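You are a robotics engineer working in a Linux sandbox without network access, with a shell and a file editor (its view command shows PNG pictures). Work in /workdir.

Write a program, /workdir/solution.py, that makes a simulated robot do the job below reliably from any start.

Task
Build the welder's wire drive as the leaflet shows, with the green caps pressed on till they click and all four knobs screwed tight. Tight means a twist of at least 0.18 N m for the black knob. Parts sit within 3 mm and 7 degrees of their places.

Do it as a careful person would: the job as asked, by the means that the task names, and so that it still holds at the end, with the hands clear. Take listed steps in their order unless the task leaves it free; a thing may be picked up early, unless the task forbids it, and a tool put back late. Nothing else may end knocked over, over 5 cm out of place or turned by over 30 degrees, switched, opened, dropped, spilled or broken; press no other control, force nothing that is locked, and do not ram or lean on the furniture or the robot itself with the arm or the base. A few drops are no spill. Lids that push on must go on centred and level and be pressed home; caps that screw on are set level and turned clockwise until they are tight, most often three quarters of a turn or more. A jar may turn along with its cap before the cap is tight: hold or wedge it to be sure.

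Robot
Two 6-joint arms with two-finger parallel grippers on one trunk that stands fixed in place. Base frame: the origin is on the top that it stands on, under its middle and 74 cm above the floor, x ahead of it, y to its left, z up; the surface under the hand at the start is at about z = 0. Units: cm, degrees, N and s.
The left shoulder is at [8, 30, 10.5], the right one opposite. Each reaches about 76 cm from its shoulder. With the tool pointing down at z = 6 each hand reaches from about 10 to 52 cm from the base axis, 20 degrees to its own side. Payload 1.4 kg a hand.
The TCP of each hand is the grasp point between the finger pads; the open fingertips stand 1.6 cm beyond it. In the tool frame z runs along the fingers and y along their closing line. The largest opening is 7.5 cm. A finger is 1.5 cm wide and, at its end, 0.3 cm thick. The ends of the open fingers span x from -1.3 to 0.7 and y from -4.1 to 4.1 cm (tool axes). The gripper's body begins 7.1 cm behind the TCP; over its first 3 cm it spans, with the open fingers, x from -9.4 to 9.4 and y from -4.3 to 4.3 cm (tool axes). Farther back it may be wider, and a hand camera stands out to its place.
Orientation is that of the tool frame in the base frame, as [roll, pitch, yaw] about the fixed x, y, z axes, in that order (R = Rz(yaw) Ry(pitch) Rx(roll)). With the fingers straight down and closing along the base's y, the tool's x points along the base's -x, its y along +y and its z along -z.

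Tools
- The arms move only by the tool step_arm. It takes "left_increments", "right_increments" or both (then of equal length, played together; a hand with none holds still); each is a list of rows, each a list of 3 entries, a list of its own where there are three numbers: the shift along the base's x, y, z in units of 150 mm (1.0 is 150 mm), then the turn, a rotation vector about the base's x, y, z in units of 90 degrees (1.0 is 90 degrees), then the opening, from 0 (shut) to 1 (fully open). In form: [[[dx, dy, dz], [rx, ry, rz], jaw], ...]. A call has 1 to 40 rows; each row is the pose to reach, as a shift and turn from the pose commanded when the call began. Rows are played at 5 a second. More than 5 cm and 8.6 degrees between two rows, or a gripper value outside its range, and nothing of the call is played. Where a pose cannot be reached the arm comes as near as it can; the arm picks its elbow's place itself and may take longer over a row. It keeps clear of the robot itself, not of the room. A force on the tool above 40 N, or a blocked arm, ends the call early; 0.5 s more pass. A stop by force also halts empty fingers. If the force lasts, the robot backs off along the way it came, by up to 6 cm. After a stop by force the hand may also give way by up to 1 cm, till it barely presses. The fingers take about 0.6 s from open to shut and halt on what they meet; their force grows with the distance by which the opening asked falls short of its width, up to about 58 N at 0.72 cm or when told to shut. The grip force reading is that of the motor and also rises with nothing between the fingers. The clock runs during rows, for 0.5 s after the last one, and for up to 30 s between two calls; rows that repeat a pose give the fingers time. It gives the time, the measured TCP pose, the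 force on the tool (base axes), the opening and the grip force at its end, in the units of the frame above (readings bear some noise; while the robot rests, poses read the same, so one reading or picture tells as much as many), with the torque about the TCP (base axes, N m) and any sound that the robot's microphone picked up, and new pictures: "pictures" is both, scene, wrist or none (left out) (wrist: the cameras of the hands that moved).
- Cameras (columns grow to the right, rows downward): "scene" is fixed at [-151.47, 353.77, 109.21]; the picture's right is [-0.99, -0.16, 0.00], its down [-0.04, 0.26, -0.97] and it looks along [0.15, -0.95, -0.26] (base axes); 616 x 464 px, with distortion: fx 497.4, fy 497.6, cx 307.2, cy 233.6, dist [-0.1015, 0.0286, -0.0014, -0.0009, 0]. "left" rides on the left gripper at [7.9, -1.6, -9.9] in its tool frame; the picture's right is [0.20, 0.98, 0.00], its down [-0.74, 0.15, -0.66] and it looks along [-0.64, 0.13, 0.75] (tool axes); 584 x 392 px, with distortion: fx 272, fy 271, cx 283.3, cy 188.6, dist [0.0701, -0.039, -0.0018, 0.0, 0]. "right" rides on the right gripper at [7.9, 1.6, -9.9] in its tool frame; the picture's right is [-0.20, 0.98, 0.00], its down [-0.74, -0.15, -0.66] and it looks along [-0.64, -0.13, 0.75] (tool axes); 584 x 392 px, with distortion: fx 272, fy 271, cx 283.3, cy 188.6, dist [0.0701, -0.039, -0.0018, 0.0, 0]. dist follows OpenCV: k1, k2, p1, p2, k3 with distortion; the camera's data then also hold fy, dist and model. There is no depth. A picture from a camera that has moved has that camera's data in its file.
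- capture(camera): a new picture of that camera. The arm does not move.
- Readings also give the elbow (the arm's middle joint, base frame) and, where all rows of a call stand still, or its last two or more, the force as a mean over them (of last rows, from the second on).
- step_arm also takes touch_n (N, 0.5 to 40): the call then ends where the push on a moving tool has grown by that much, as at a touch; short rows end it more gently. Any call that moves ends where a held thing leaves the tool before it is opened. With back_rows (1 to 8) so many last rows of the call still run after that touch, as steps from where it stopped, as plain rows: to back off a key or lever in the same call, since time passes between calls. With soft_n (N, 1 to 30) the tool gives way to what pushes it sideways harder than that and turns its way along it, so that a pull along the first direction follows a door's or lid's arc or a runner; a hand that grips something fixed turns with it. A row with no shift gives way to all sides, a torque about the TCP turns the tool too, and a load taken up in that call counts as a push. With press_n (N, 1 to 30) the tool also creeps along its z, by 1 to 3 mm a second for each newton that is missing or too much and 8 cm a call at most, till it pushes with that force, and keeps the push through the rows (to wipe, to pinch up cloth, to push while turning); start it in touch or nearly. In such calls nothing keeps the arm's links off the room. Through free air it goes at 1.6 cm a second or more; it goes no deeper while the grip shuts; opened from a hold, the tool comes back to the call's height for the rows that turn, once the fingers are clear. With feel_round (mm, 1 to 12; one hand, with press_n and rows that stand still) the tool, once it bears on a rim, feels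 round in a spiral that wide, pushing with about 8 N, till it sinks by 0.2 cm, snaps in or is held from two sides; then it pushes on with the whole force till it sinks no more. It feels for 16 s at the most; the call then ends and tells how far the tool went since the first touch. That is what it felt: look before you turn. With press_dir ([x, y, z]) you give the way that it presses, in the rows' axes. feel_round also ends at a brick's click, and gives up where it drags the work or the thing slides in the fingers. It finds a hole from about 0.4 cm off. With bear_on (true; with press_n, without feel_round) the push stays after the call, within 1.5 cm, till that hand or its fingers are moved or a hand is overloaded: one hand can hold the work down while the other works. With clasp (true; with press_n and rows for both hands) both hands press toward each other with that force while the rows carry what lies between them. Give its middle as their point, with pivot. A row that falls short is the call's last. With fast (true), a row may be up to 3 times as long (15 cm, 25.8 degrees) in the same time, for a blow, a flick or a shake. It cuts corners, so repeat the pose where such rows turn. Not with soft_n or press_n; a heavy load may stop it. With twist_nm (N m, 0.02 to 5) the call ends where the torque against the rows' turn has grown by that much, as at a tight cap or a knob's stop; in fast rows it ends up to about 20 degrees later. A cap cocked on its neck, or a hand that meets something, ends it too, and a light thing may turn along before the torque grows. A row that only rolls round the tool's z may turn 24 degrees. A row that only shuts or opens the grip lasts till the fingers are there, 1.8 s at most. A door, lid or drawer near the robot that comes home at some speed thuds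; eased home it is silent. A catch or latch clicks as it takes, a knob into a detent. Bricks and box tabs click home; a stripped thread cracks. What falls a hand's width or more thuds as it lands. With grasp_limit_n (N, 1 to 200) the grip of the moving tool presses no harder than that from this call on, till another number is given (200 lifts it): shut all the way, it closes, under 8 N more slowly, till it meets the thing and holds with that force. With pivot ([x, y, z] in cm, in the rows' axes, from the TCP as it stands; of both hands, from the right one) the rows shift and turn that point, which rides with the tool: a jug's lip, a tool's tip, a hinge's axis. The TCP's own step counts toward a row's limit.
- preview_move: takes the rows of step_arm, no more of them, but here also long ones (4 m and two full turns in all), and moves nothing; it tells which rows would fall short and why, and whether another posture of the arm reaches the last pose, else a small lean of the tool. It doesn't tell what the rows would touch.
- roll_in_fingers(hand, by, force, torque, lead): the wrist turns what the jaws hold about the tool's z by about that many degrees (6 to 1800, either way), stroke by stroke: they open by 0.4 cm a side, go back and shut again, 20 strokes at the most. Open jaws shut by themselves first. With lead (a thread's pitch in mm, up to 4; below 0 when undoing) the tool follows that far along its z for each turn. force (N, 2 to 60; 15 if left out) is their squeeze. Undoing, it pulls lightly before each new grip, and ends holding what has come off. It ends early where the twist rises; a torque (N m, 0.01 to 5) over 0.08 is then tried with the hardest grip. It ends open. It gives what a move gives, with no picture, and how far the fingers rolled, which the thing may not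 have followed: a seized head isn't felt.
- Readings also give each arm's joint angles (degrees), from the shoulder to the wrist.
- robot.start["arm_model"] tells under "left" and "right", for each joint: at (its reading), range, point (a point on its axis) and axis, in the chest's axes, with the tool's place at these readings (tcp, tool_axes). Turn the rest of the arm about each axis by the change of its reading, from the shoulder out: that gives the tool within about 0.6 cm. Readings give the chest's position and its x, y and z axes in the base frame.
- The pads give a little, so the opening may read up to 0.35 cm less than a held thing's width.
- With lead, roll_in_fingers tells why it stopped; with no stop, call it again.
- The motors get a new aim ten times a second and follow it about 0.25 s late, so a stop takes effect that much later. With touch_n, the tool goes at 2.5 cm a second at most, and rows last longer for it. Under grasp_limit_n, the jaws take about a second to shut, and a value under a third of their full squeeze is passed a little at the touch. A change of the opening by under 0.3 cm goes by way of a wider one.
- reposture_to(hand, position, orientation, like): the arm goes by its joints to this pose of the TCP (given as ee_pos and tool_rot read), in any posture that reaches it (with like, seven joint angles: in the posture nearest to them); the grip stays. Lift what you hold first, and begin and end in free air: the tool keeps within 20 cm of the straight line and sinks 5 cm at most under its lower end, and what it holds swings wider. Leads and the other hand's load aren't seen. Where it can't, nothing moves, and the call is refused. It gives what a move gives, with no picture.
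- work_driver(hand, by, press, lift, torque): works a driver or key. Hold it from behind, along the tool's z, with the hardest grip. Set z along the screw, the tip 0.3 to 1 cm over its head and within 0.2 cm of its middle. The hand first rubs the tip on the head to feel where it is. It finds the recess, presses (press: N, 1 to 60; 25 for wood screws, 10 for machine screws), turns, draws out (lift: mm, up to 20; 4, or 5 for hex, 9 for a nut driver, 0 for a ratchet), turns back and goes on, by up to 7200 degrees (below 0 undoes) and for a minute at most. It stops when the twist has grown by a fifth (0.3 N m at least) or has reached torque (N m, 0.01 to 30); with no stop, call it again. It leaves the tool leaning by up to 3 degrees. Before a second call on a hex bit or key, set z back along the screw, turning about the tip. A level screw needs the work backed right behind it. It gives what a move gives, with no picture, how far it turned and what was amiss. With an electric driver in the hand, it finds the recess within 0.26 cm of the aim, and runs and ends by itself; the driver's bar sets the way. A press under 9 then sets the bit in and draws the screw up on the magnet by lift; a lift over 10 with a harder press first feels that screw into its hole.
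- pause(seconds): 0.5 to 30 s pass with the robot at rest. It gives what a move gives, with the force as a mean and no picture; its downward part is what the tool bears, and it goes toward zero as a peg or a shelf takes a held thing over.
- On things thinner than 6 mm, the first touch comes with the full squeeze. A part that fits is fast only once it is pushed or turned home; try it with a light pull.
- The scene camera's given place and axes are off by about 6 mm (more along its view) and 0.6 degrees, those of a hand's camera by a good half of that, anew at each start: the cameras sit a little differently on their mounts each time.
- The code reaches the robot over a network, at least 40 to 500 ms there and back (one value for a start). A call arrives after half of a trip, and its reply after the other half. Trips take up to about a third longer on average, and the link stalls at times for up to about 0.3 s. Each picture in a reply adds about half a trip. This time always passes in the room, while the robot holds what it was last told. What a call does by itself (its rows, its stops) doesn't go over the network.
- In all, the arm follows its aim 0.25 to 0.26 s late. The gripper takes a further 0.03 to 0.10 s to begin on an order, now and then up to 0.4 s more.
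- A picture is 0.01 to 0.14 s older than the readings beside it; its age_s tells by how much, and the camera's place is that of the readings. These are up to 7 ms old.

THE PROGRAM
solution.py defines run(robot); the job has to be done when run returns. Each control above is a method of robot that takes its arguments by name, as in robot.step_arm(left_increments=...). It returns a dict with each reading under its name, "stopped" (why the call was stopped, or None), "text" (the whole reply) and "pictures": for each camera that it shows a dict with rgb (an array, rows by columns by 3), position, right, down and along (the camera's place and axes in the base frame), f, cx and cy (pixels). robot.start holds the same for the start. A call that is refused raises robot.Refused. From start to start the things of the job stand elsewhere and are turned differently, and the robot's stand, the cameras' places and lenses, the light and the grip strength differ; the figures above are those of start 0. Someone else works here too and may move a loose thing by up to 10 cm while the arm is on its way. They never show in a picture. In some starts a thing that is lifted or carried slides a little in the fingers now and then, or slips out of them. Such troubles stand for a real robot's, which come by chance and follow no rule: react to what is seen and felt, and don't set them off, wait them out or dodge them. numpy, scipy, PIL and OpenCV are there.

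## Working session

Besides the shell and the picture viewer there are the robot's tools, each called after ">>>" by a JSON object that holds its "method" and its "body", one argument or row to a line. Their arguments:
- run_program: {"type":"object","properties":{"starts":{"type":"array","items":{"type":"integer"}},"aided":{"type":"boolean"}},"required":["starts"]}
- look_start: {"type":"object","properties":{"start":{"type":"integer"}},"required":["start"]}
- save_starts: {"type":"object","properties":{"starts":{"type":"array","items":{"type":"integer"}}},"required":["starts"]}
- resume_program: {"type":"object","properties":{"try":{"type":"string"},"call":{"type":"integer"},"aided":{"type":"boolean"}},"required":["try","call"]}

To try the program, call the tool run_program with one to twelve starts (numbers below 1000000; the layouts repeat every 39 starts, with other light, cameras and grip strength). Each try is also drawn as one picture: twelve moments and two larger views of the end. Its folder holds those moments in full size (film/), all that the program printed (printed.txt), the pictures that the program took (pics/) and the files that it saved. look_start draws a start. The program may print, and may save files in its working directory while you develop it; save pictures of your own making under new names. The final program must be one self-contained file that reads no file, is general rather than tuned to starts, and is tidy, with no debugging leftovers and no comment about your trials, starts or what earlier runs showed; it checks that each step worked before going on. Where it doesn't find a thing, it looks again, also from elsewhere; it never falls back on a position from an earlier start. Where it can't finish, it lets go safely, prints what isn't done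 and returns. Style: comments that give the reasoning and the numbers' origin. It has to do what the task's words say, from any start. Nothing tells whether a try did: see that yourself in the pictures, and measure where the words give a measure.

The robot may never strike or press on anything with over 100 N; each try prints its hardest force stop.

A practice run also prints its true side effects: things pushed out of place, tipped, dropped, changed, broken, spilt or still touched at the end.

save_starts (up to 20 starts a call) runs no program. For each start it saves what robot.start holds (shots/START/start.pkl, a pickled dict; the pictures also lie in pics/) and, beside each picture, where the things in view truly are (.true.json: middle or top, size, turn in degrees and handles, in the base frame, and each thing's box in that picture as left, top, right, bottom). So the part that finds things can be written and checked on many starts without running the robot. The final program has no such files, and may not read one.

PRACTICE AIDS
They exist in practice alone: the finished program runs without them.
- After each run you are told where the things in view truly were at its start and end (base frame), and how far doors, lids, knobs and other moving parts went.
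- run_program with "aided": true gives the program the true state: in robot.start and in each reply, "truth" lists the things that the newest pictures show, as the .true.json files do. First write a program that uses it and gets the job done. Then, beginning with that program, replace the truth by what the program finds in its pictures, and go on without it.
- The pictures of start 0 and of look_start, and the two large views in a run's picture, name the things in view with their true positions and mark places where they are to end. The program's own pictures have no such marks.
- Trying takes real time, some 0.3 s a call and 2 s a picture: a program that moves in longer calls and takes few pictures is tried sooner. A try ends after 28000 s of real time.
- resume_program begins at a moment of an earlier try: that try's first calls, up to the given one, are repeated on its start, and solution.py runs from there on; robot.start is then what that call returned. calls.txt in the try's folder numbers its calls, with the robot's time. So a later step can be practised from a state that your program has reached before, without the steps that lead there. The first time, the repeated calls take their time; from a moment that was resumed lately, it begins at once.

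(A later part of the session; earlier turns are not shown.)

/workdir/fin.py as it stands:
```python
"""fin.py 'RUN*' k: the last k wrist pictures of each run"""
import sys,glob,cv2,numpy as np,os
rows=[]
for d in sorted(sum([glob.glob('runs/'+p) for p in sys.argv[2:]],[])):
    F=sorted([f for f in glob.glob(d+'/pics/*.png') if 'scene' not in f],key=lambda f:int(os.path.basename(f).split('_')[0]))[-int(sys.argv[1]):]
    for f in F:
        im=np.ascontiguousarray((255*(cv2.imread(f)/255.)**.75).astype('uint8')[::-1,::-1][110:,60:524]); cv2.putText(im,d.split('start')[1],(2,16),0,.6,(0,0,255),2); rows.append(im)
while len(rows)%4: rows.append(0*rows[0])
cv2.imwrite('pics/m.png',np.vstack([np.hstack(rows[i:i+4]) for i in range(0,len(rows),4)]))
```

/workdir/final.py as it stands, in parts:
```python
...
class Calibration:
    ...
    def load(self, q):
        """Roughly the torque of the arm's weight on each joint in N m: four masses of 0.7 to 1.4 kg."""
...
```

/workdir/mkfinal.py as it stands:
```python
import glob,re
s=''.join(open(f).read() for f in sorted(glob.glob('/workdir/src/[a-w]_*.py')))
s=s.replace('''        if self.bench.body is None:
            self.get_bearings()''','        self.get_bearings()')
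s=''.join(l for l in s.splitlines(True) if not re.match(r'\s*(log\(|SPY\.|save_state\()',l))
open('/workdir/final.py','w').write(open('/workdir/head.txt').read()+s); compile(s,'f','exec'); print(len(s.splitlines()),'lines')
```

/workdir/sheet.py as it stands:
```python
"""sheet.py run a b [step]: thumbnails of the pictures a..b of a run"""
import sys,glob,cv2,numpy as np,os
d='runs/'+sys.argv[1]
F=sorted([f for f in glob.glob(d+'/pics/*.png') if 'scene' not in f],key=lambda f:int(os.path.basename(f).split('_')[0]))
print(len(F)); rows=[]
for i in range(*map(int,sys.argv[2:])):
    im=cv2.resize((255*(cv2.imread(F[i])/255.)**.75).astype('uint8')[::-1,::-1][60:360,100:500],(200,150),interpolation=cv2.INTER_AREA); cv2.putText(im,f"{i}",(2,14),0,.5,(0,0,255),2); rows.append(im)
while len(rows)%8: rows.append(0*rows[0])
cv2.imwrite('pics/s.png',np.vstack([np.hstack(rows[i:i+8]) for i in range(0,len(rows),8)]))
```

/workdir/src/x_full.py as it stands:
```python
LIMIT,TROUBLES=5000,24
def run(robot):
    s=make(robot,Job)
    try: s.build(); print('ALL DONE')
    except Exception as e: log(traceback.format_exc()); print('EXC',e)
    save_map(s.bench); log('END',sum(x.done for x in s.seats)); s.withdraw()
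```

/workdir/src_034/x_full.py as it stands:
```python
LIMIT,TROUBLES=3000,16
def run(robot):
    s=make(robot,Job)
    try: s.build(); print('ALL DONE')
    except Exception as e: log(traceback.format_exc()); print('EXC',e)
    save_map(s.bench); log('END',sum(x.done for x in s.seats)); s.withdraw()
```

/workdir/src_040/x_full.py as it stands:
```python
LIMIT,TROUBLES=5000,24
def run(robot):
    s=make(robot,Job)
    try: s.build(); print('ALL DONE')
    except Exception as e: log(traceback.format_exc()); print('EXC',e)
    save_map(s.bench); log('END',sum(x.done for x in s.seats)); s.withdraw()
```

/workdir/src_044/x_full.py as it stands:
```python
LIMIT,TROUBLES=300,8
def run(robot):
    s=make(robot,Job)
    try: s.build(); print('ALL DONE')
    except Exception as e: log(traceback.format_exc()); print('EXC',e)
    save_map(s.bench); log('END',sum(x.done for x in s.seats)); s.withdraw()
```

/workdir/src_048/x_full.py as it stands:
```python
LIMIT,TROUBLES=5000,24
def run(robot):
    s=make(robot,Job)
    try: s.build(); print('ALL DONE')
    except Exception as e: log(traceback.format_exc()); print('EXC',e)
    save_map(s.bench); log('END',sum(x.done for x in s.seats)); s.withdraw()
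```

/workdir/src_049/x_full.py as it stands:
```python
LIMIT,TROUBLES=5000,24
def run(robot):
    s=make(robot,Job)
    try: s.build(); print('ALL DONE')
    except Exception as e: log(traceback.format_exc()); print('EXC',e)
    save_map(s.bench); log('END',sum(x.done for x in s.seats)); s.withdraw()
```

View /workdir/pics/s.png

```text
The path /workdir/pics/s.png does not exist. Please provide a valid path.
```

```bash
cd /workdir && python sheet.py 049_start233 76 116
```

```text
154
```

View /workdir/pics/s.png

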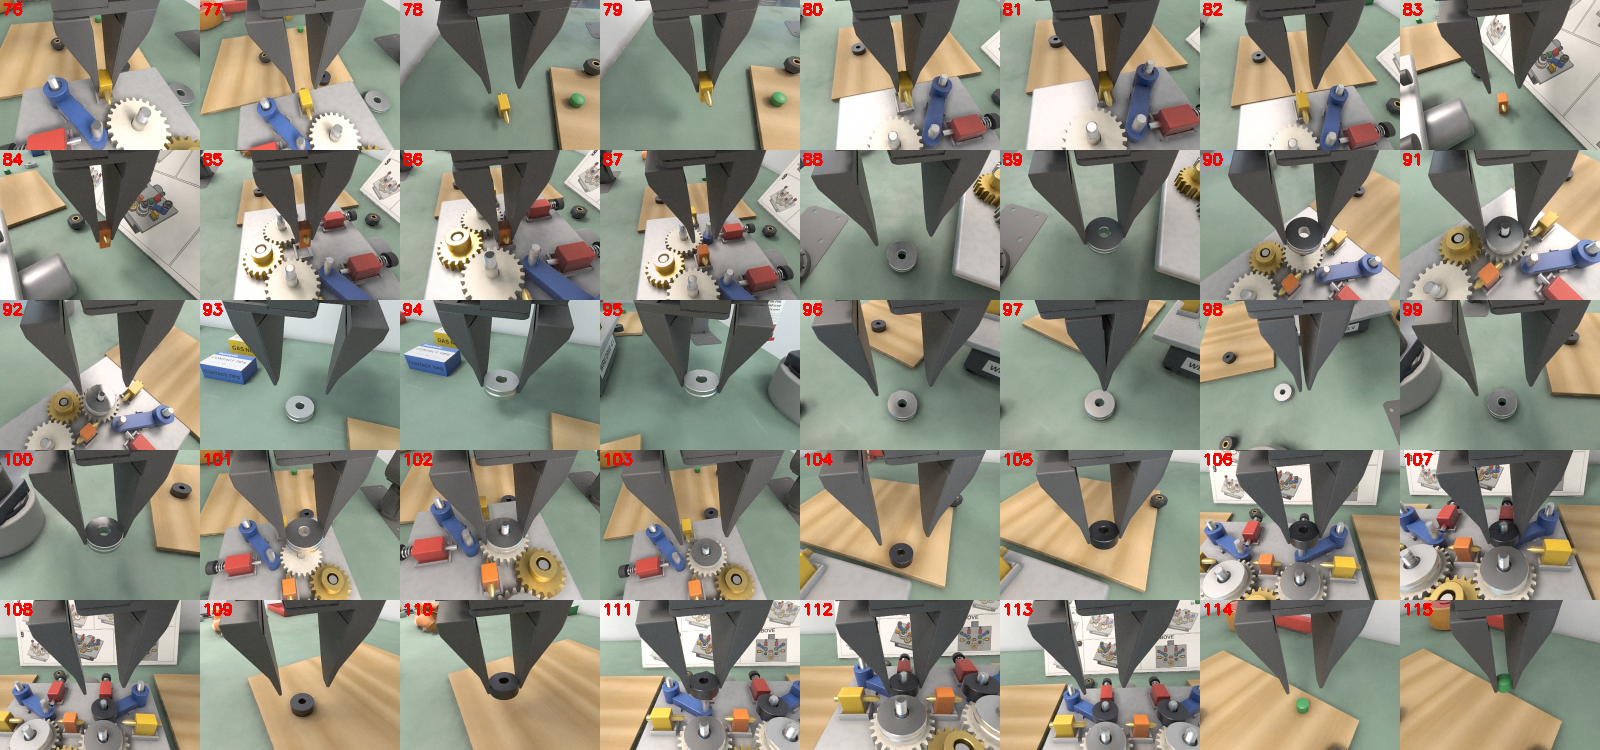

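```bash
cd /workdir && sed -i 's/^LIMIT,TROUBLES=5000,24/LIMIT,TROUBLES=5000,32/' src/x_full.py && ./mk.sh src/x_full.py && python -m py_compile solution.py && cp -r src src_050 && df -h /workdir | tail -1
```

```text
/dev/vda        252G   24G   58G  30% /
```

>>> {"method": "run_program", "body": {
  "starts": [245,236,257,263,264,266]
}}

```text
start 245: the program ran to its end; ended at 5033 s after 8902 calls; force stops 0; side effects: none; picture: runs/050_start245/film.png
truly, at the start (base frame, cm): white drive gear middle [30.3, 7.0, 0.6], turned 93.0 degrees; grooved steel roller middle [38.4, -14.6, 1.5], turned 119.0 degrees; blue pressure arm middle [39.2, 3.8, 2.2], turned 79.0 degrees; red tensioner middle [23.4, 4.8, 1.0], turned -5.0 degrees; white drive gear middle [9.6, -55.0, 0.6], turned 56.0 degrees; blue pressure arm middle [47.6, -51.2, 2.6], turned -173.0 degrees; brass pinion middle [24.1, -4.6, 2.1], turned 87.0 degrees; black knob middle [52.2, -2.1, 0.9], turned -42.0 degrees; black knob middle [41.9, -61.5, 1.8], turned -52.0 degrees; wire drive body middle [33.5, -35.0, 4.9], turned -90.0 degrees; contact tip box middle [53.5, 20.0, 1.4], turned -90.0 degrees; orange spatter blanket middle [24.5, 38.9, 2.3], its own corners [[22.6, 40.0, 0.1], [19.7, 25.6, 2.7], [24.0, 37.9, 6.7], [31.9, 54.5, 0.6]], 24% lying open; leaflet middle [62.5, -35.0, 13.3], turned -90.0 degrees; drive parts board middle [34.5, -10.0, 0.5], turned -90.0 degrees; gas nozzle box middle [61.5, 20.0, 1.8], turned -90.0 degrees; blanket weight middle [32.4, 58.5, 2.3], turned -90.0 degrees
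truly, at the end (base frame, cm): brass pinion middle [26.8, -35.1, 7.4], turned 30.0 degrees; wire drive body middle [33.5, -35.0, 4.9], turned -90.0 degrees; leaflet middle [62.5, -35.0, 13.3], turned -90.0 degrees; orange spatter blanket middle [24.5, 38.9, 2.3], its own corners [[22.6, 40.0, 0.1], [19.7, 25.6, 2.7], [24.0, 37.9, 6.7], [31.9, 54.5, 0.6]], 24% lying open; drive parts board middle [34.5, -10.0, 0.5], turned -90.0 degrees
truly, parts that move: brown carton back bottom flap turns from 90 (shut) to 0 (open) degrees: 0 at the start, 0 to 0 on the way, 0 at the end; brown carton left bottom flap turns from 90 (shut) to 0 (open) degrees: 0 at the start, 0 to 0 on the way, 0 at the end; brown carton front bottom flap turns from 90 (shut) to 0 (open) degrees: 0 at the start, 0 to 0 on the way, 0 at the end; brown carton left wall turns from 90 (shut) to 0 (open) degrees: 2 at the start, 2 to 2 on the way, 2 at the end; brown carton left top flap turns from 90 (shut) to 0 (open) degrees: 0 at the start, 0 to 0 on the way, 0 at the end; brown carton back wall turns from 90 (shut) to 0 (open) degrees: 178 at the start, 178 to 178 on the way, 178 at the end; brown carton back top flap turns from 90 (shut) to 0 (open) degrees: 0 at the start, 0 to 0 on the way, 0 at the end
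Setback: the gear is not where it was.
Setback: there is no way to take the cap.
Setback: the fingers missed the cap.
Setback: the fingers missed the cap.
Setback: there is no way to take the cap.
Setback: there is no way to take the cap.
Setback: there is no way to take the cap.
Setback: there is no way to take the cap.
Setback: there is no way to take the cap.
Setback: there is no way to take the cap.
Setback: there is no way to take the cap.
Setback: there is no way to take the cap.
Setback: there is no way to take the cap.
Setback: there is no way to take the cap.
Setback: there is no way to take the cap.
Setback: there is no way to take the cap.
Setback: there is no way to take the cap.
Setback: there is no way to take the cap.
Setback: the right arm was stopped on its way: None.
Setback: there is no way to take the cap.
Setback: there is no way to take the cap.
Setback: there is no way to take the cap.
Setback: there is no way to take the cap.
Setback: there is no way to take the cap.
Setback: the right arm was stopped on its way: None.
Setback: there is no way to take the cap.
Setback: there is no way to take the cap.
Setback: there is no way to take the cap.
Setback: there is no way to take the cap.
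Setback: there is no way to take the cap.
EXC dev limit

start 236: the program ran to its end; ended at 2868 s after 1772 calls; force stops 0; side effects: none; picture: runs/050_start236/film.png
truly, at the start (base frame, cm): white drive gear middle [17.4, -11.5, 0.6], turned -53.0 degrees; grooved steel roller middle [49.2, 6.4, 0.6], turned 134.0 degrees; blue pressure arm middle [47.9, -14.9, 2.6], turned -70.0 degrees; yellow wire guide middle [39.7, -12.3, 2.3], turned -14.0 degrees; white drive gear middle [17.1, -28.2, 0.6], turned -51.0 degrees; grooved steel roller middle [51.7, -71.3, 0.6], turned 163.0 degrees; yellow wire guide middle [48.6, -46.4, 0.6], turned -19.0 degrees; brass pinion middle [48.1, -5.9, 2.1], turned -36.0 degrees; black knob middle [48.6, -26.2, 0.9], turned -103.0 degrees; wire drive body middle [33.5, -35.0, 4.9], turned -90.0 degrees; contact tip box middle [53.5, 20.0, 1.4], turned -90.0 degrees; orange spatter blanket middle [24.5, 38.9, 2.3], its own corners [[22.6, 40.0, 0.1], [19.7, 25.6, 2.7], [24.0, 37.9, 6.7], [31.9, 54.5, 0.6]], 24% lying open; leaflet middle [62.5, -35.0, 13.3], turned -90.0 degrees; drive parts board middle [34.5, -10.0, 0.5], turned -90.0 degrees; gas nozzle box middle [61.5, 20.0, 1.8], turned -90.0 degrees; blanket weight middle [32.4, 58.5, 2.3], turned -90.0 degrees
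truly, at the end (base frame, cm): wire drive body middle [33.4, -35.0, 4.9], turned -90.0 degrees; orange spatter blanket middle [24.5, 38.9, 2.3], its own corners [[22.6, 40.0, 0.1], [19.7, 25.6, 2.7], [24.0, 37.9, 6.7], [31.9, 54.5, 0.6]], 24% lying open; leaflet middle [62.5, -35.0, 13.3], turned -90.0 degrees; contact tip box middle [53.5, 20.0, 1.4], turned -90.0 degrees
Setback: the tensioner is not where it was.
A knob is tight: 0.30 N m after 6.1 turns.
A knob is tight: 0.38 N m after 6.0 turns.
A knob is tight: 0.33 N m after 6.1 turns.
Setback: the knob is not where it was.
Setback: the knob is not where it was.
Setback: the knob is not where it was.
Setback: the knob is not where it was.
Setback: the knob is not where it was.
Setback: the knob is not where it was.
Setback: the knob is not where it was.
Setback: the knob is not where it was.
Setback: the knob is not where it was.
Setback: the knob is not where it was.
Setback: the knob is not where it was.
Setback: the knob is not where it was.
Setback: the knob is not where it was.
Setback: the knob is not where it was.
A knob is tight: 0.32 N m after 6.1 turns.
ALL DONE

start 257: the program ran to its end; ended at 1658 s after 944 calls; force stops 0; side effects: none; picture: runs/050_start257/film.png
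truly, at the start (base frame, cm): red tensioner middle [32.0, -26.7, 1.9], turned 69.0 degrees; blue pressure arm middle [58.5, -72.1, 1.7], turned -123.0 degrees; brass pinion middle [21.1, -1.9, 1.2], turned -105.0 degrees; black knob middle [48.2, -37.0, 0.9], turned -169.0 degrees; black knob middle [47.0, -25.8, 1.8], turned 174.0 degrees; black knob middle [47.8, -53.1, 0.9], turned -131.0 degrees; drive parts board middle [34.5, -20.0, 0.5], turned -90.0 degrees; orange spatter blanket middle [24.5, 28.9, 2.3], its own corners [[22.6, 30.0, 0.1], [19.7, 15.6, 2.7], [24.0, 27.9, 6.7], [31.9, 44.5, 0.6]], 24% lying open; wire drive body middle [33.5, -45.0, 4.9], turned -90.0 degrees; blanket weight middle [32.4, 48.5, 2.3], turned -90.0 degrees; leaflet middle [61.6, -43.1, 13.3], turned -89.0 degrees; contact tip box middle [53.5, 10.0, 1.4], turned -90.0 degrees; red blanket tray middle [58.0, 45.0, 1.5], turned -90.0 degrees; blanket weight middle [25.1, 49.3, 2.3], turned -90.0 degrees; blanket weight middle [17.9, 48.5, 2.3], turned -90.0 degrees; gas nozzle box middle [61.5, 10.0, 1.8], turned -90.0 degrees
truly, at the end (base frame, cm): wire drive body middle [33.5, -45.0, 4.9], turned -90.0 degrees; orange spatter blanket middle [24.5, 28.9, 2.3], its own corners [[22.6, 30.0, 0.1], [19.7, 15.6, 2.7], [24.0, 27.9, 6.7], [31.9, 44.5, 0.6]], 24% lying open; drive parts board middle [34.5, -20.0, 0.5], turned -90.0 degrees; leaflet middle [61.6, -43.1, 13.3], turned -89.0 degrees; blanket weight middle [32.4, 48.5, 2.3], turned -90.0 degrees
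truly, parts that move: brown carton left bottom flap turns from 90 (shut) to 0 (open) degrees: 0 at the start, 0 to 0 on the way, 0 at the end; brown carton left wall turns from 90 (shut) to 0 (open) degrees: 2 at the start, 2 to 2 on the way, 2 at the end; brown carton back bottom flap turns from 90 (shut) to 0 (open) degrees: 0 at the start, 0 to 0 on the way, 0 at the end; brown carton back wall turns from 90 (shut) to 0 (open) degrees: 178 at the start, 178 to 178 on the way, 178 at the end; brown carton left top flap turns from 90 (shut) to 0 (open) degrees: 0 at the start, 0 to 0 on the way, 0 at the end; brown carton back top flap turns from 90 (shut) to 0 (open) degrees: 0 at the start, 0 to 0 on the way, 0 at the end
Setback: the gear is not where it was.
Setback: there is no way to take the steel.
A knob is tight: 0.30 N m after 6.1 turns.
A knob is tight: 0.37 N m after 6.0 turns.
A knob is tight: 0.38 N m after 6.0 turns.
A knob is tight: 0.31 N m after 6.1 turns.
ALL DONE

start 263: the program ran to its end; ended at 2190 s after 1116 calls; force stops 0; side effects: none; picture: runs/050_start263/film.png
truly, at the start (base frame, cm): blue pressure arm middle [37.1, -19.1, 2.6], turned -131.0 degrees; red tensioner middle [50.7, -27.9, 0.8], turned -114.0 degrees; black pressure roller middle [55.1, -12.5, 0.6], turned -9.0 degrees; black pressure roller middle [46.2, -62.4, 1.5], turned 142.0 degrees; yellow wire guide middle [41.9, -61.0, 2.3], turned 72.0 degrees; black knob middle [37.8, -26.3, 1.8], turned -62.0 degrees; black knob middle [44.4, -4.3, 0.9], turned 119.0 degrees; black knob middle [46.4, -46.1, 0.9], turned 41.0 degrees; drive parts board middle [34.5, -20.0, 0.5], turned -90.0 degrees; orange spatter blanket middle [24.5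, 28.9, 2.3], its own corners [[22.6, 30.0, 0.1], [19.7, 15.6, 2.7], [24.0, 27.9, 6.7], [31.9, 44.5, 0.6]], 24% lying open; wire drive body middle [33.5, -45.0, 4.9], turned -90.0 degrees; blanket weight middle [32.4, 48.5, 2.3], turned -90.0 degrees; contact tip box middle [53.5, 10.0, 1.4], turned -90.0 degrees; red blanket tray middle [58.0, 45.0, 1.5], turned -90.0 degrees; blanket weight middle [25.1, 49.3, 2.3], turned -90.0 degrees; leaflet middle [62.5, -46.5, 13.3], turned -89.0 degrees
truly, at the end (base frame, cm): orange spatter blanket middle [24.5, 28.9, 2.3], its own corners [[22.6, 30.0, 0.1], [19.7, 15.6, 2.7], [24.0, 27.9, 6.7], [31.9, 44.5, 0.6]], 24% lying open; wire drive body middle [33.5, -45.0, 4.9], turned -90.0 degrees; blanket weight middle [32.4, 48.5, 2.3], turned -90.0 degrees; drive parts board middle [34.5, -20.0, 0.5], turned -90.0 degrees; blanket weight middle [25.1, 49.3, 2.3], turned -90.0 degrees
Setback: the tensioner looks different each time.
A knob is tight: 0.31 N m after 6.1 turns.
A knob is tight: 0.30 N m after 6.0 turns.
A knob is tight: 0.34 N m after 6.0 turns.
A knob is tight: 0.29 N m after 6.0 turns.
ALL DONE

start 264: the program ran to its end; ended at 2224 s after 1147 calls; force stops 0; side effects: none; picture: runs/050_start264/film.png
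truly, at the start (base frame, cm): white drive gear middle [24.6, -12.8, 1.5], turned 151.0 degrees; white drive gear middle [38.1, -72.2, 1.2], turned 175.0 degrees; grooved steel roller middle [51.7, -66.4, 0.6], turned 31.0 degrees; blue pressure arm middle [11.7, -64.7, 1.7], turned 73.0 degrees; red tensioner middle [13.2, -56.4, 1.0], turned -74.0 degrees; black pressure roller middle [36.4, -58.4, 1.5], turned -163.0 degrees; yellow wire guide middle [19.1, -40.4, 1.4], turned -25.0 degrees; orange middle guide middle [35.6, -54.0, 2.3], turned -162.0 degrees; green axle cap middle [11.5, -39.8, 0.7], turned 28.0 degrees; black knob middle [46.1, -63.2, 1.8], turned 77.0 degrees; black knob middle [41.5, -50.9, 1.8], turned 14.0 degrees; contact tip box middle [53.5, 20.0, 1.4], turned -90.0 degrees; orange spatter blanket middle [24.5, 38.9, 2.3], its own corners [[22.6, 40.0, 0.1], [19.7, 25.6, 2.7], [24.0, 37.9, 6.7], [31.9, 54.5, 0.6]], 24% lying open; drive parts board middle [34.5, -60.0, 0.5], turned -90.0 degrees; gas nozzle box middle [61.5, 20.0, 1.8], turned -90.0 degrees; wire drive body middle [33.5, -35.0, 4.9], turned -90.0 degrees
truly, at the end (base frame, cm): orange spatter blanket middle [24.5, 38.9, 2.3], its own corners [[22.6, 40.0, 0.1], [19.7, 25.6, 2.7], [24.0, 37.9, 6.7], [31.9, 54.5, 0.6]], 24% lying open; wire drive body middle [33.5, -35.0, 4.9], turned -90.0 degrees
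truly, parts that move: brown carton back wall turns from 90 (shut) to 0 (open) degrees: 178 at the start, 178 to 178 on the way, 178 at the end; brown carton back bottom flap turns from 90 (shut) to 0 (open) degrees: 0 at the start, 0 to 0 on the way, 0 at the end; brown carton left wall turns from 90 (shut) to 0 (open) degrees: 2 at the start, 2 to 2 on the way, 2 at the end; brown carton left bottom flap turns from 90 (shut) to 0 (open) degrees: 0 at the start, 0 to 0 on the way, 0 at the end
A knob is tight: 0.30 N m after 6.0 turns.
A knob is tight: 0.48 N m after 6.0 turns.
A knob is tight: 0.39 N m after 6.1 turns.
A knob is tight: 0.31 N m after 6.0 turns.
ALL DONE

start 266: the program ran to its end; ended at 1932 s after 1578 calls; force stops 0; side effects: none; picture: runs/050_start266/film.png
truly, at the start (base frame, cm): white drive gear middle [11.5, -15.6, 0.6], turned -128.0 degrees; grooved steel roller middle [6.4, -47.6, 0.6], turned 155.0 degrees; blue pressure arm middle [39.5, -21.9, 2.6], turned 15.0 degrees; red tensioner middle [45.8, 1.8, 1.0], turned -142.0 degrees; black pressure roller middle [20.0, -1.0, 0.6], turned 125.0 degrees; yellow wire guide middle [28.1, -8.0, 2.3], turned 127.0 degrees; white drive gear middle [32.4, -55.5, 1.5], turned -45.0 degrees; grooved steel roller middle [42.8, -46.4, 0.6], turned -177.0 degrees; blue pressure arm middle [34.6, -63.8, 2.6], turned -89.0 degrees; red tensioner middle [45.8, -58.5, 0.8], turned -120.0 degrees; black pressure roller middle [22.3, -67.5, 1.5], turned 100.0 degrees; yellow wire guide middle [16.1, -72.6, 2.3], turned -25.0 degrees; brass pinion middle [31.6, 0.8, 1.2], turned 113.0 degrees; orange middle guide middle [45.6, -80.0, 1.4], turned -143.0 degrees;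 green axle cap middle [32.9, -11.8, 1.6], turned -42.0 degrees; black knob middle [42.0, -30.9, 0.9], turned 174.0 degrees
truly, at the end (base frame, cm): white drive gear middle [24.3, -43.5, 6.8], turned 120.0 degrees; grooved steel roller middle [24.3, -43.5, 8.0], turned -180.0 degrees; blue pressure arm middle [29.3, -34.0, 7.9], turned -121.0 degrees; red tensioner middle [31.8, -36.4, 7.2], turned -89.0 degrees; black pressure roller middle [27.8, -36.4, 8.0], turned 70.0 degrees; yellow wire guide middle [26.2, -32.4, 7.6], turned -90.0 degrees; white drive gear middle [24.2, -36.4, 6.8], turned 120.0 degrees; grooved steel roller middle [24.2, -36.4, 8.0], turned -89.0 degrees; blue pressure arm middle [29.3, -46.1, 7.9], turned 123.0 degrees; red tensioner middle [31.8, -43.6, 7.2], turned -91.0 degrees; black pressure roller middle [27.7, -43.7, 8.0], turned 153.0 degrees; yellow wire guide middle [26.2, -47.6, 7.6], turned 89.0 degrees; brass pinion middle [21.8, -40.0, 7.4], turned 40.0 degrees; orange middle guide middle [26.2, -40.0, 7.6], turned 90.0 degrees; green axle cap middle [27.8, -36.5, 9.4], turned -93.0 degrees; black knob middle [30.7, -31.8, 9.5], turned -159.0 degrees
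Setback: the arm is not where it was.
Setback: no free way for the right arm.
A knob is tight: 0.29 N m after 6.1 turns.
A knob is tight: 0.38 N m after 6.1 turns.
A knob is tight: 0.52 N m after 6.2 turns.
A knob is tight: 0.32 N m after 6.1 turns.
ALL DONE
```

```bash
cd /workdir && cp final_049.py solution.py && python fin.py 3 050_start236 050_start257 050_start263 050_start264 && for s in 236 257 263 264 266; do echo $s snaps $(grep -c -E "heard.*(snap|click)" runs/050_start$s/log.txt) other: $(grep -o -E "heard:[^|]*" runs/050_start$s/log.txt | grep -v -E "snap|click" | sort | uniq -c); done; awk '/stroke/{n=NR} {a[NR]=$0} /knob is not where/{if(!f) f=NR; l=NR} END{for(i=f-3;i<=l+6;i++) print a[i]}' runs/050_start236/log.txt | grep -v STATE | cut -c1-150 | awk '{k=$4" "$5; if(k==p){c++} else {if(c>1) print "   x" c; print; c=1}; p=k}'; grep -E "approach cap|at grasp|>>|rak" runs/050_start245/log.txt | tail -42 | grep -v "raking 0" | cut -c1-200 | head -16
```

```text
236 snaps 2 other:
257 snaps 2 other:
263 snaps 2 other:
264 snaps 2 other:
266 snaps 2 other:
832 1892s c83     twist 0.33 0.3 53.5
832 1892s c83    stroke 6.07 lag 0.35 [-0.03  0.03 -0.13] [-0.6, -0.1, 0.0] 0.3
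841 1916s c85 TROUBLE the knob is not where it was
841 1916s c85 search knob
   x4
853 1955s c89 TROUBLE the knob is not where it was
853 1955s c90 search knob
858 1972s c94 approach knob [ 40.27 -46.98   2.4 ] 1 right cost 20.6 lean 27 score 2.9 [1.16 3.73] True 
   x2
864 1992s c98 TROUBLE the knob is not where it was
864 1992s c98 search knob
868 2008s c102 approach knob [ 40.88 -46.59   0.63] 0 right cost 24.5 lean 61 score 2.5 [  2.17 174.66] True 
870 2014s c104 TROUBLE the knob is not where it was
870 2014s c104 search knob
   x10
894 2084s c111 TROUBLE the knob is not where it was
894 2084s c111 search knob
   x2
900 2100s c117 raking 159
902 2108s c117 rake knob [ 40.61 -46.82   1.27] [-0.04  0.07 -0.02] 
905 2114s c117   on it [-0.02 -0.1   0.1 ] [-1.3, -0.4, 4.9]
906 2118s c117   raked [-4.42 -1.67 -0.94] [1.2, -0.2, 0.0]
912 2136s c121 TROUBLE the knob is not where it was
912 2136s c121 search knob
   x3
922 2172s c126 TROUBLE the knob is not where it was
922 2172s c126 search knob
   x8
941 2225s c133 TROUBLE the knob is not where it was
941 2225s c133 search knob
943 2230s c140 raking 97
945 2243s c141 rake knob [ 39.19 -46.83   1.28] [ 0.02 -0.1  -0.04] 
950 2252s c141   on it [ 0.22 -0.    0.17] [1.0, -2.1, 4.3]
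951 2256s c141   raked [-4.24 -1.83 -0.8 ] [1.0, -1.5, 0.4]
956 2270s c145 approach knob [ 38.52 -46.88   1.28] 1 right cost 32.1 lean 37 score 7.6 [ 0.25 12.02] True 
959 2280s c148 TROUBLE the knob is not where it was
959 2280s c148 search knob
   x3
969 2313s c153 TROUBLE the knob is not where it was
969 2313s c153 search knob
   x9
990 2375s c161 TROUBLE the knob is not where it was
990 2375s c161 search knob
996 2397s c167 TROUBLE the knob is not where it was
996 2397s c167 search knob
   x4
1005 2425s c177 raking 79
1007 2434s c178 rake knob [ 38.3  -46.97   1.27] [ 0.17 -0.03 -0.03] 
1011 2441s c178   on it [ 0.17 -0.08  0.14] [-0.2, 0.1, 4.5]
1012 2445s c178   raked [ 5.09 -0.04 -0.56] [-2.7, 0.8, 0.3]
1016 2458s c183 approach knob [ 39.04 -47.08   1.8 ] 1 right cost 40.9 lean 24 score 8.0 [ 0.35 10.71] True 
1019 2468s c185 TROUBLE the knob is not where it was
1019 2468s c185 search knob
   x6
1035 2516s c193 TROUBLE the knob is not where it was
1035 2516s c193 search knob
   x2
1043 2543s c198 approach knob [ 39.13 -46.47   1.32] 1 right cost 43.5 lean 15 score 1.6 [0.43 3.92] True 
1049 2552s c198   at grasp [ 0.   -0.01  0.14]
1052 2556s c198   hold w 2.53 sup [0.23 0.13 0.29] [-0.04 -0.01 -0.16] [-0.63 -0.03 -0.03]
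312 600s c46   at grasp [ 0.1   0.08 -0.  ]
333 639s c47   at grasp [-0.09 -0.06  0.01]
357 679s c51   at grasp [-0.12  0.01 -0.02]
382 724s c53   at grasp [ 0.02 -0.08 -0.05]
406 762s c55   at grasp [-0.08 -0.03  0.08]
437 810s c56   at grasp [-0.04  0.05 -0.02]
460 907s c68 approach cap [ 46.31 -71.95   1.78] 0 right cost 5.3 lean 23 score 10.4 [0.35 1.1 ] False 
468 920s c68   at grasp [ 0.14  0.08 -0.16]
480 938s c69    >> None | heard: snap
495 1185s c99 approach cap [ 14.03 -37.25   0.66] 0 right cost 19.3 lean 20 score 10.5 [0.02 5.82] True 
497 1188s c99    >> None | right hand out of reach, approached as far as the arm can: row 1 (row 1: the arm would meet the robot's body; short by 0.5 cm and 2.0 degrees)
497 1188s c99   at grasp [-0.19 -0.5  -1.97]
499 1191s c99    >> None | right hand out of reach, approached as far as the arm can: row 1 (row 1: the arm would meet the robot's body; short by 0.8 cm and 1.0 degrees)
509 1326s c119 approach cap [ 14.01 -37.25   0.67] 0 right cost 23.9 lean 20 score 12.6 [0.02 0.3 ] True 
512 1332s c119    >> None | right hand out of reach, approached as far as the arm can: row 1 (row 1: the arm would meet the robot's body; short by 0.4 cm and 0.0 degrees)
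512 1332s c119   at grasp [-0.12 -0.07 -0.41]
```

View /workdir/pics/m.png

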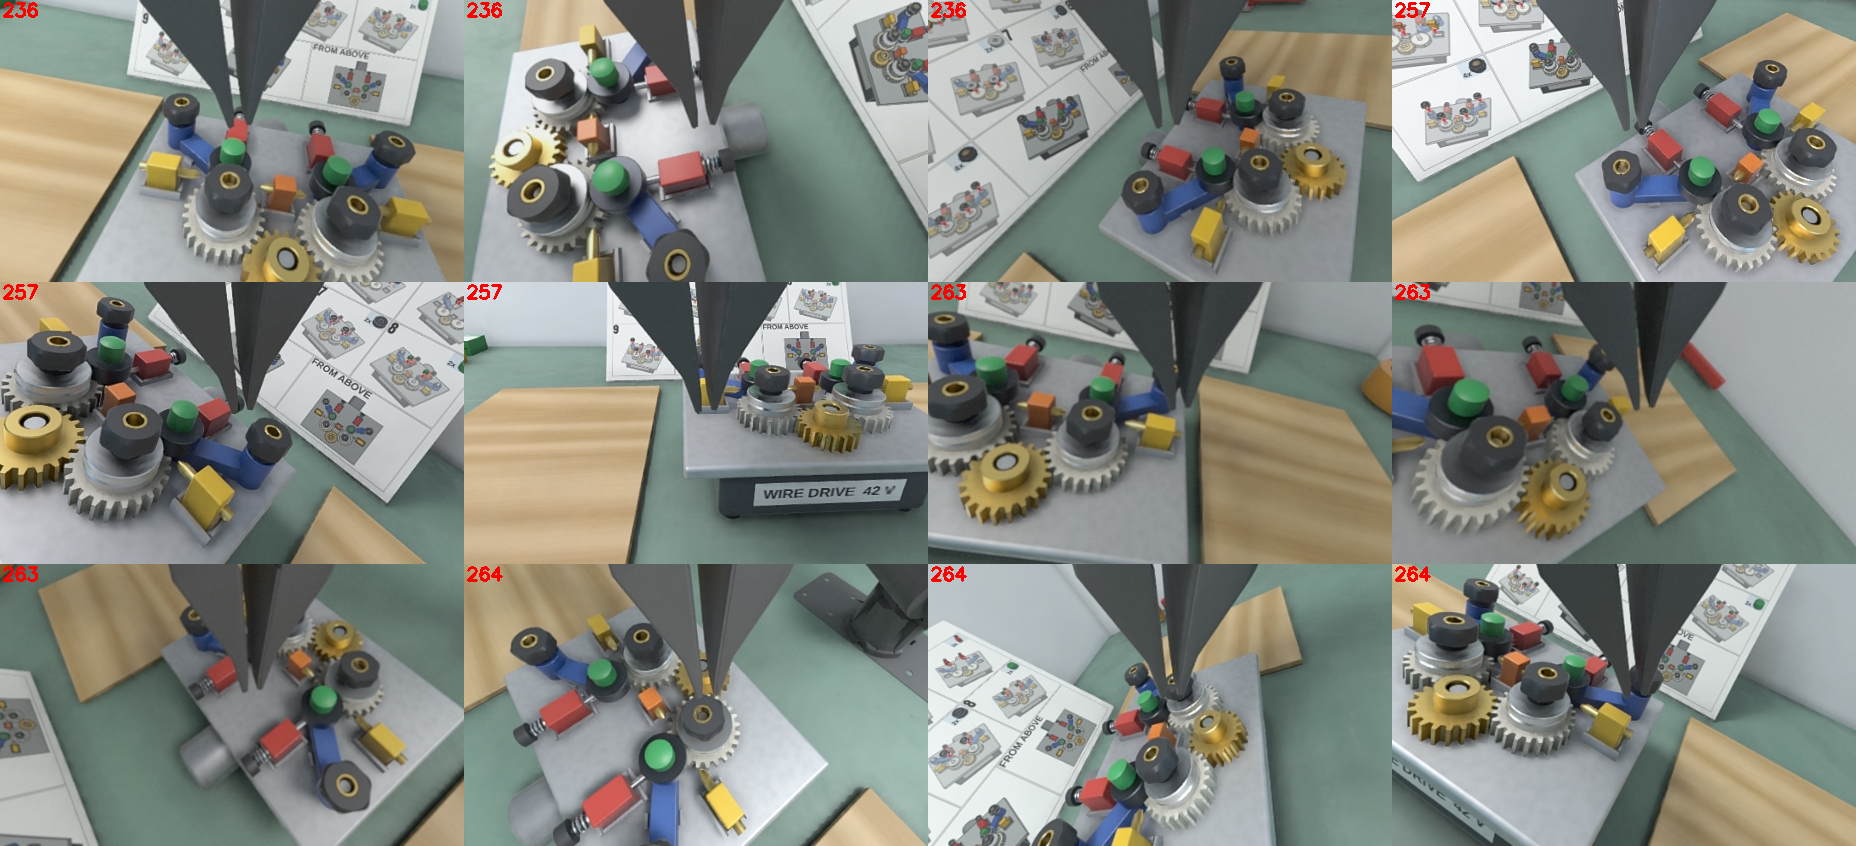

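```bash
cd /workdir && grep -n -A8 "^MAKESHIFTS" src/c_models.py | cut -c1-200; grep -n '"cap"' src/c_models.py | cut -c1-220; timeout 60 python - <<'E'
import pickle,cv2,numpy as np
f=open('runs/050_start245/rec.pkl','rb'); n=0; ims=[]
while n<520:
    name,kw,o=pickle.load(f)
    if name in('note','start'): continue
    n+=1
    if n>=508:
        if name=='capture':
            im=cv2.imdecode(o['pictures']['right']['rgb'],1)[::-1,::-1,::-1]; ims.append(im); print(n,'capture')
        else: print(n,len(kw['right_increments']),round(kw['right_increments'][-1][2]*7.5,2),np.round(np.array(kw['right_increments'][-1][0])*15,2),o['right_ee_pos'],o['right_tool_rot'],o['right_width'],o['right_wrist_force'],o['right_joint angles'],'REFUSED' if 'out of reach' in o['text'] else '')
cv2.imwrite('pics/s.png',np.hstack(ims[:2]))
E
```

```text
142:MAKESHIFTS = {"yellow": [(0.65 * Z, X, 2.0), (1.35 * Z, Z, 2.7)], "orange": [(0.65 * Z, X, 1.4), (1.35 * Z, Z, 2.7)],
143-              "tensioner": [(0.95 * Z, Z, 1.9)], "cap": [(0.65 * Z, Z, 1.3)], "knob": [(0.9 * Z, Z, 1.8)],
144-              "arm": [((3.5, 0, 0.7), Y, 1.6), (1.2 * Z, Z, 2.4)] + [((5.5, 0, 2.7), line, 0.85) for line in circle(1, 0, 16)[:8]]}
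145-
146-
147-@functools.lru_cache(maxsize=None)
148-def rests(kind):
149-    """The part's poses at rest on the plane z = 0: on that face of its hull which brings its mass lowest."""
150-    shape = SHAPES[kind]
112:    "cap": Shape([lathed([(0.8, 0.03), (0.8, 1.19), (0.4, 1.3)])], bore(0.4, 0)[1:]),
117:KIT = {"pinion": 1, "gear": 2, "arm": 2, "tensioner": 2, "yellow": 2, "orange": 1, "steel": 2, "roller": 2, "cap": 2, "knob": 4}
120:FASTENED = ("cap", "knob")
123:UPS = {**{kind: [Z, Y] for kind in DISCS}, "pinion": [Z, Y, unit((0, 1.17, -1.04)), -Z], "cap": [Z, Y, -Z], "knob": [Z, Y, -Z],
132:    "cap": [(0.8 * Z, Y, 1.6, (0, 0.45), 0), (0.9 * Z, Y, 1.6, (0, 0.35), 0.4), (0.5 * Z, Y, 1.6, (0, 0.3), 0.8),
143:              "tensioner": [(0.95 * Z, Z, 1.9)], "cap": [(0.65 * Z, Z, 1.3)], "knob": [(0.9 * Z, Z, 1.8)],
175:    return [T] + [upside_down(kind, T)] * (kind in ("knob", "cap"))
508 6 3.3 [0.04 1.54 0.49] [11.54, -38.81, 5.16] [171.2, -9.3, 177.0] 3.35 [-1.0, -0.2, -0.4] [-43.4, -15.9, 0.0, 138.2, 70.5, 89.3, -39.8] 
509 capture
510 4 3.3 [-0.63  0.59 -2.56] [11.02, -38.31, 2.91] [170.9, -9.2, 178.6] 3.35 [0.4, -1.0, 1.2] [-43.0, -15.5, 0.0, 143.5, 65.0, 89.2, -41.0] 
511 3 3.3 [-0.42  0.43 -1.71] [10.69, -38.22, 1.66] [171.1, -9.1, 179.7] 3.31 [2.2, -2.9, 9.0] [-42.9, -15.1, 0.0, 146.2, 61.6, 89.5, -42.0] 
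512 2 3.3 [-0.22  0.16 -0.34] [10.68, -38.24, 1.66] [171.1, -9.1, 179.6] 3.31 [2.9, -3.4, 10.3] [-43.0, -15.1, 0.0, 146.2, 61.6, 89.6, -42.0] REFUSED
513 1 3.3 [-0.  0. -0.] [10.68, -38.24, 1.66] [171.1, -9.1, 179.6] 3.31 [3.2, -3.3, 10.1] [-43.0, -15.1, 0.0, 146.2, 61.6, 89.6, -42.0] 
514 1 0.0 [0. 0. 0.] [10.78, -38.35, 1.33] [171.9, -8.7, 179.7] 0.0 [1.5, -1.9, 6.2] [-42.8, -15.3, 0.0, 146.9, 60.3, 89.8, -41.9] 
515 1 3.3 [0. 0. 0.] [10.93, -37.03, 1.57] [166.8, -7.1, -177.0] 3.2 [3.3, -3.3, 10.0] [-42.4, -15.3, 0.0, 146.7, 62.9, 85.7, -45.1] 
516 5 3.3 [ 0.84 -0.9   3.92] [11.38, -38.44, 4.65] [170.2, -8.9, 178.8] 3.31 [0.0, 0.1, -0.7] [-43.1, -16.2, 0.0, 139.6, 69.8, 88.6, -41.4] 
517 5 3.3 [ 0.67 -0.63  2.05] [11.84, -39.06, 6.72] [178.9, 0.7, 178.0] 3.31 [0.1, 0.1, -0.5] [-43.5, -30.1, 0.0, 139.7, 70.6, 88.7, -41.5] 
518 31 0.5 [ 2.19 -6.97  6.94] [14.11, -45.94, 13.87] [167.4, 1.1, 18.7] 0.61 [-0.4, -0.9, -0.1] [-77.6, -32.6, 0.0, 125.8, 74.2, 89.7, 83.6] 
519 5 0.5 [0. 0. 0.] [14.11, -45.94, 13.86] [167.4, 1.1, 18.7] 0.61 [-0.9, 1.3, -0.3] [-77.6, -32.6, 0.0, 125.8, 74.2, 89.7, 83.6] 
520 5 0.5 [0. 0. 0.] [14.11, -45.94, 13.86] [167.5, 1.1, 18.7] 0.61 [0.1, 0.1, 0.0] [-77.6, -32.6, 0.0, 125.8, 74.2, 89.7, 83.6] 
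```

View /workdir/pics/s.png

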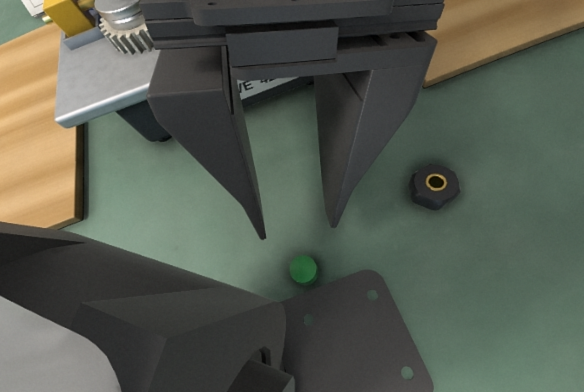

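```bash
cd /workdir && python mkfinal.py && cp final.py solution.py && python -m py_compile solution.py && diff final_049.py solution.py; grep -n -E "log\(|open\(|pickle|SPY|truth" solution.py
```

```text
2498 lines
2274c2274
<         seat.part, seat.done = None, False
---
>         seat.part, seat.done, seat.turns = None, False, 0.0
459:# Colours as log(red / green) and log(blue / green), measured in pictures. Shade hardly changes these ratios.
523:        logs = np.log(self.rgb + 4)  # the offset keeps the grain of black things from looking like colour
637:                return np.log(0.15 + pull(steps, blur).max(2)) @ weights - 0.5 * np.sum((state + steps) ** 2, 1)
1093:        bore = contrast(-np.log(view.rgb[..., 1] + 4), 0.2, 0.6)
```

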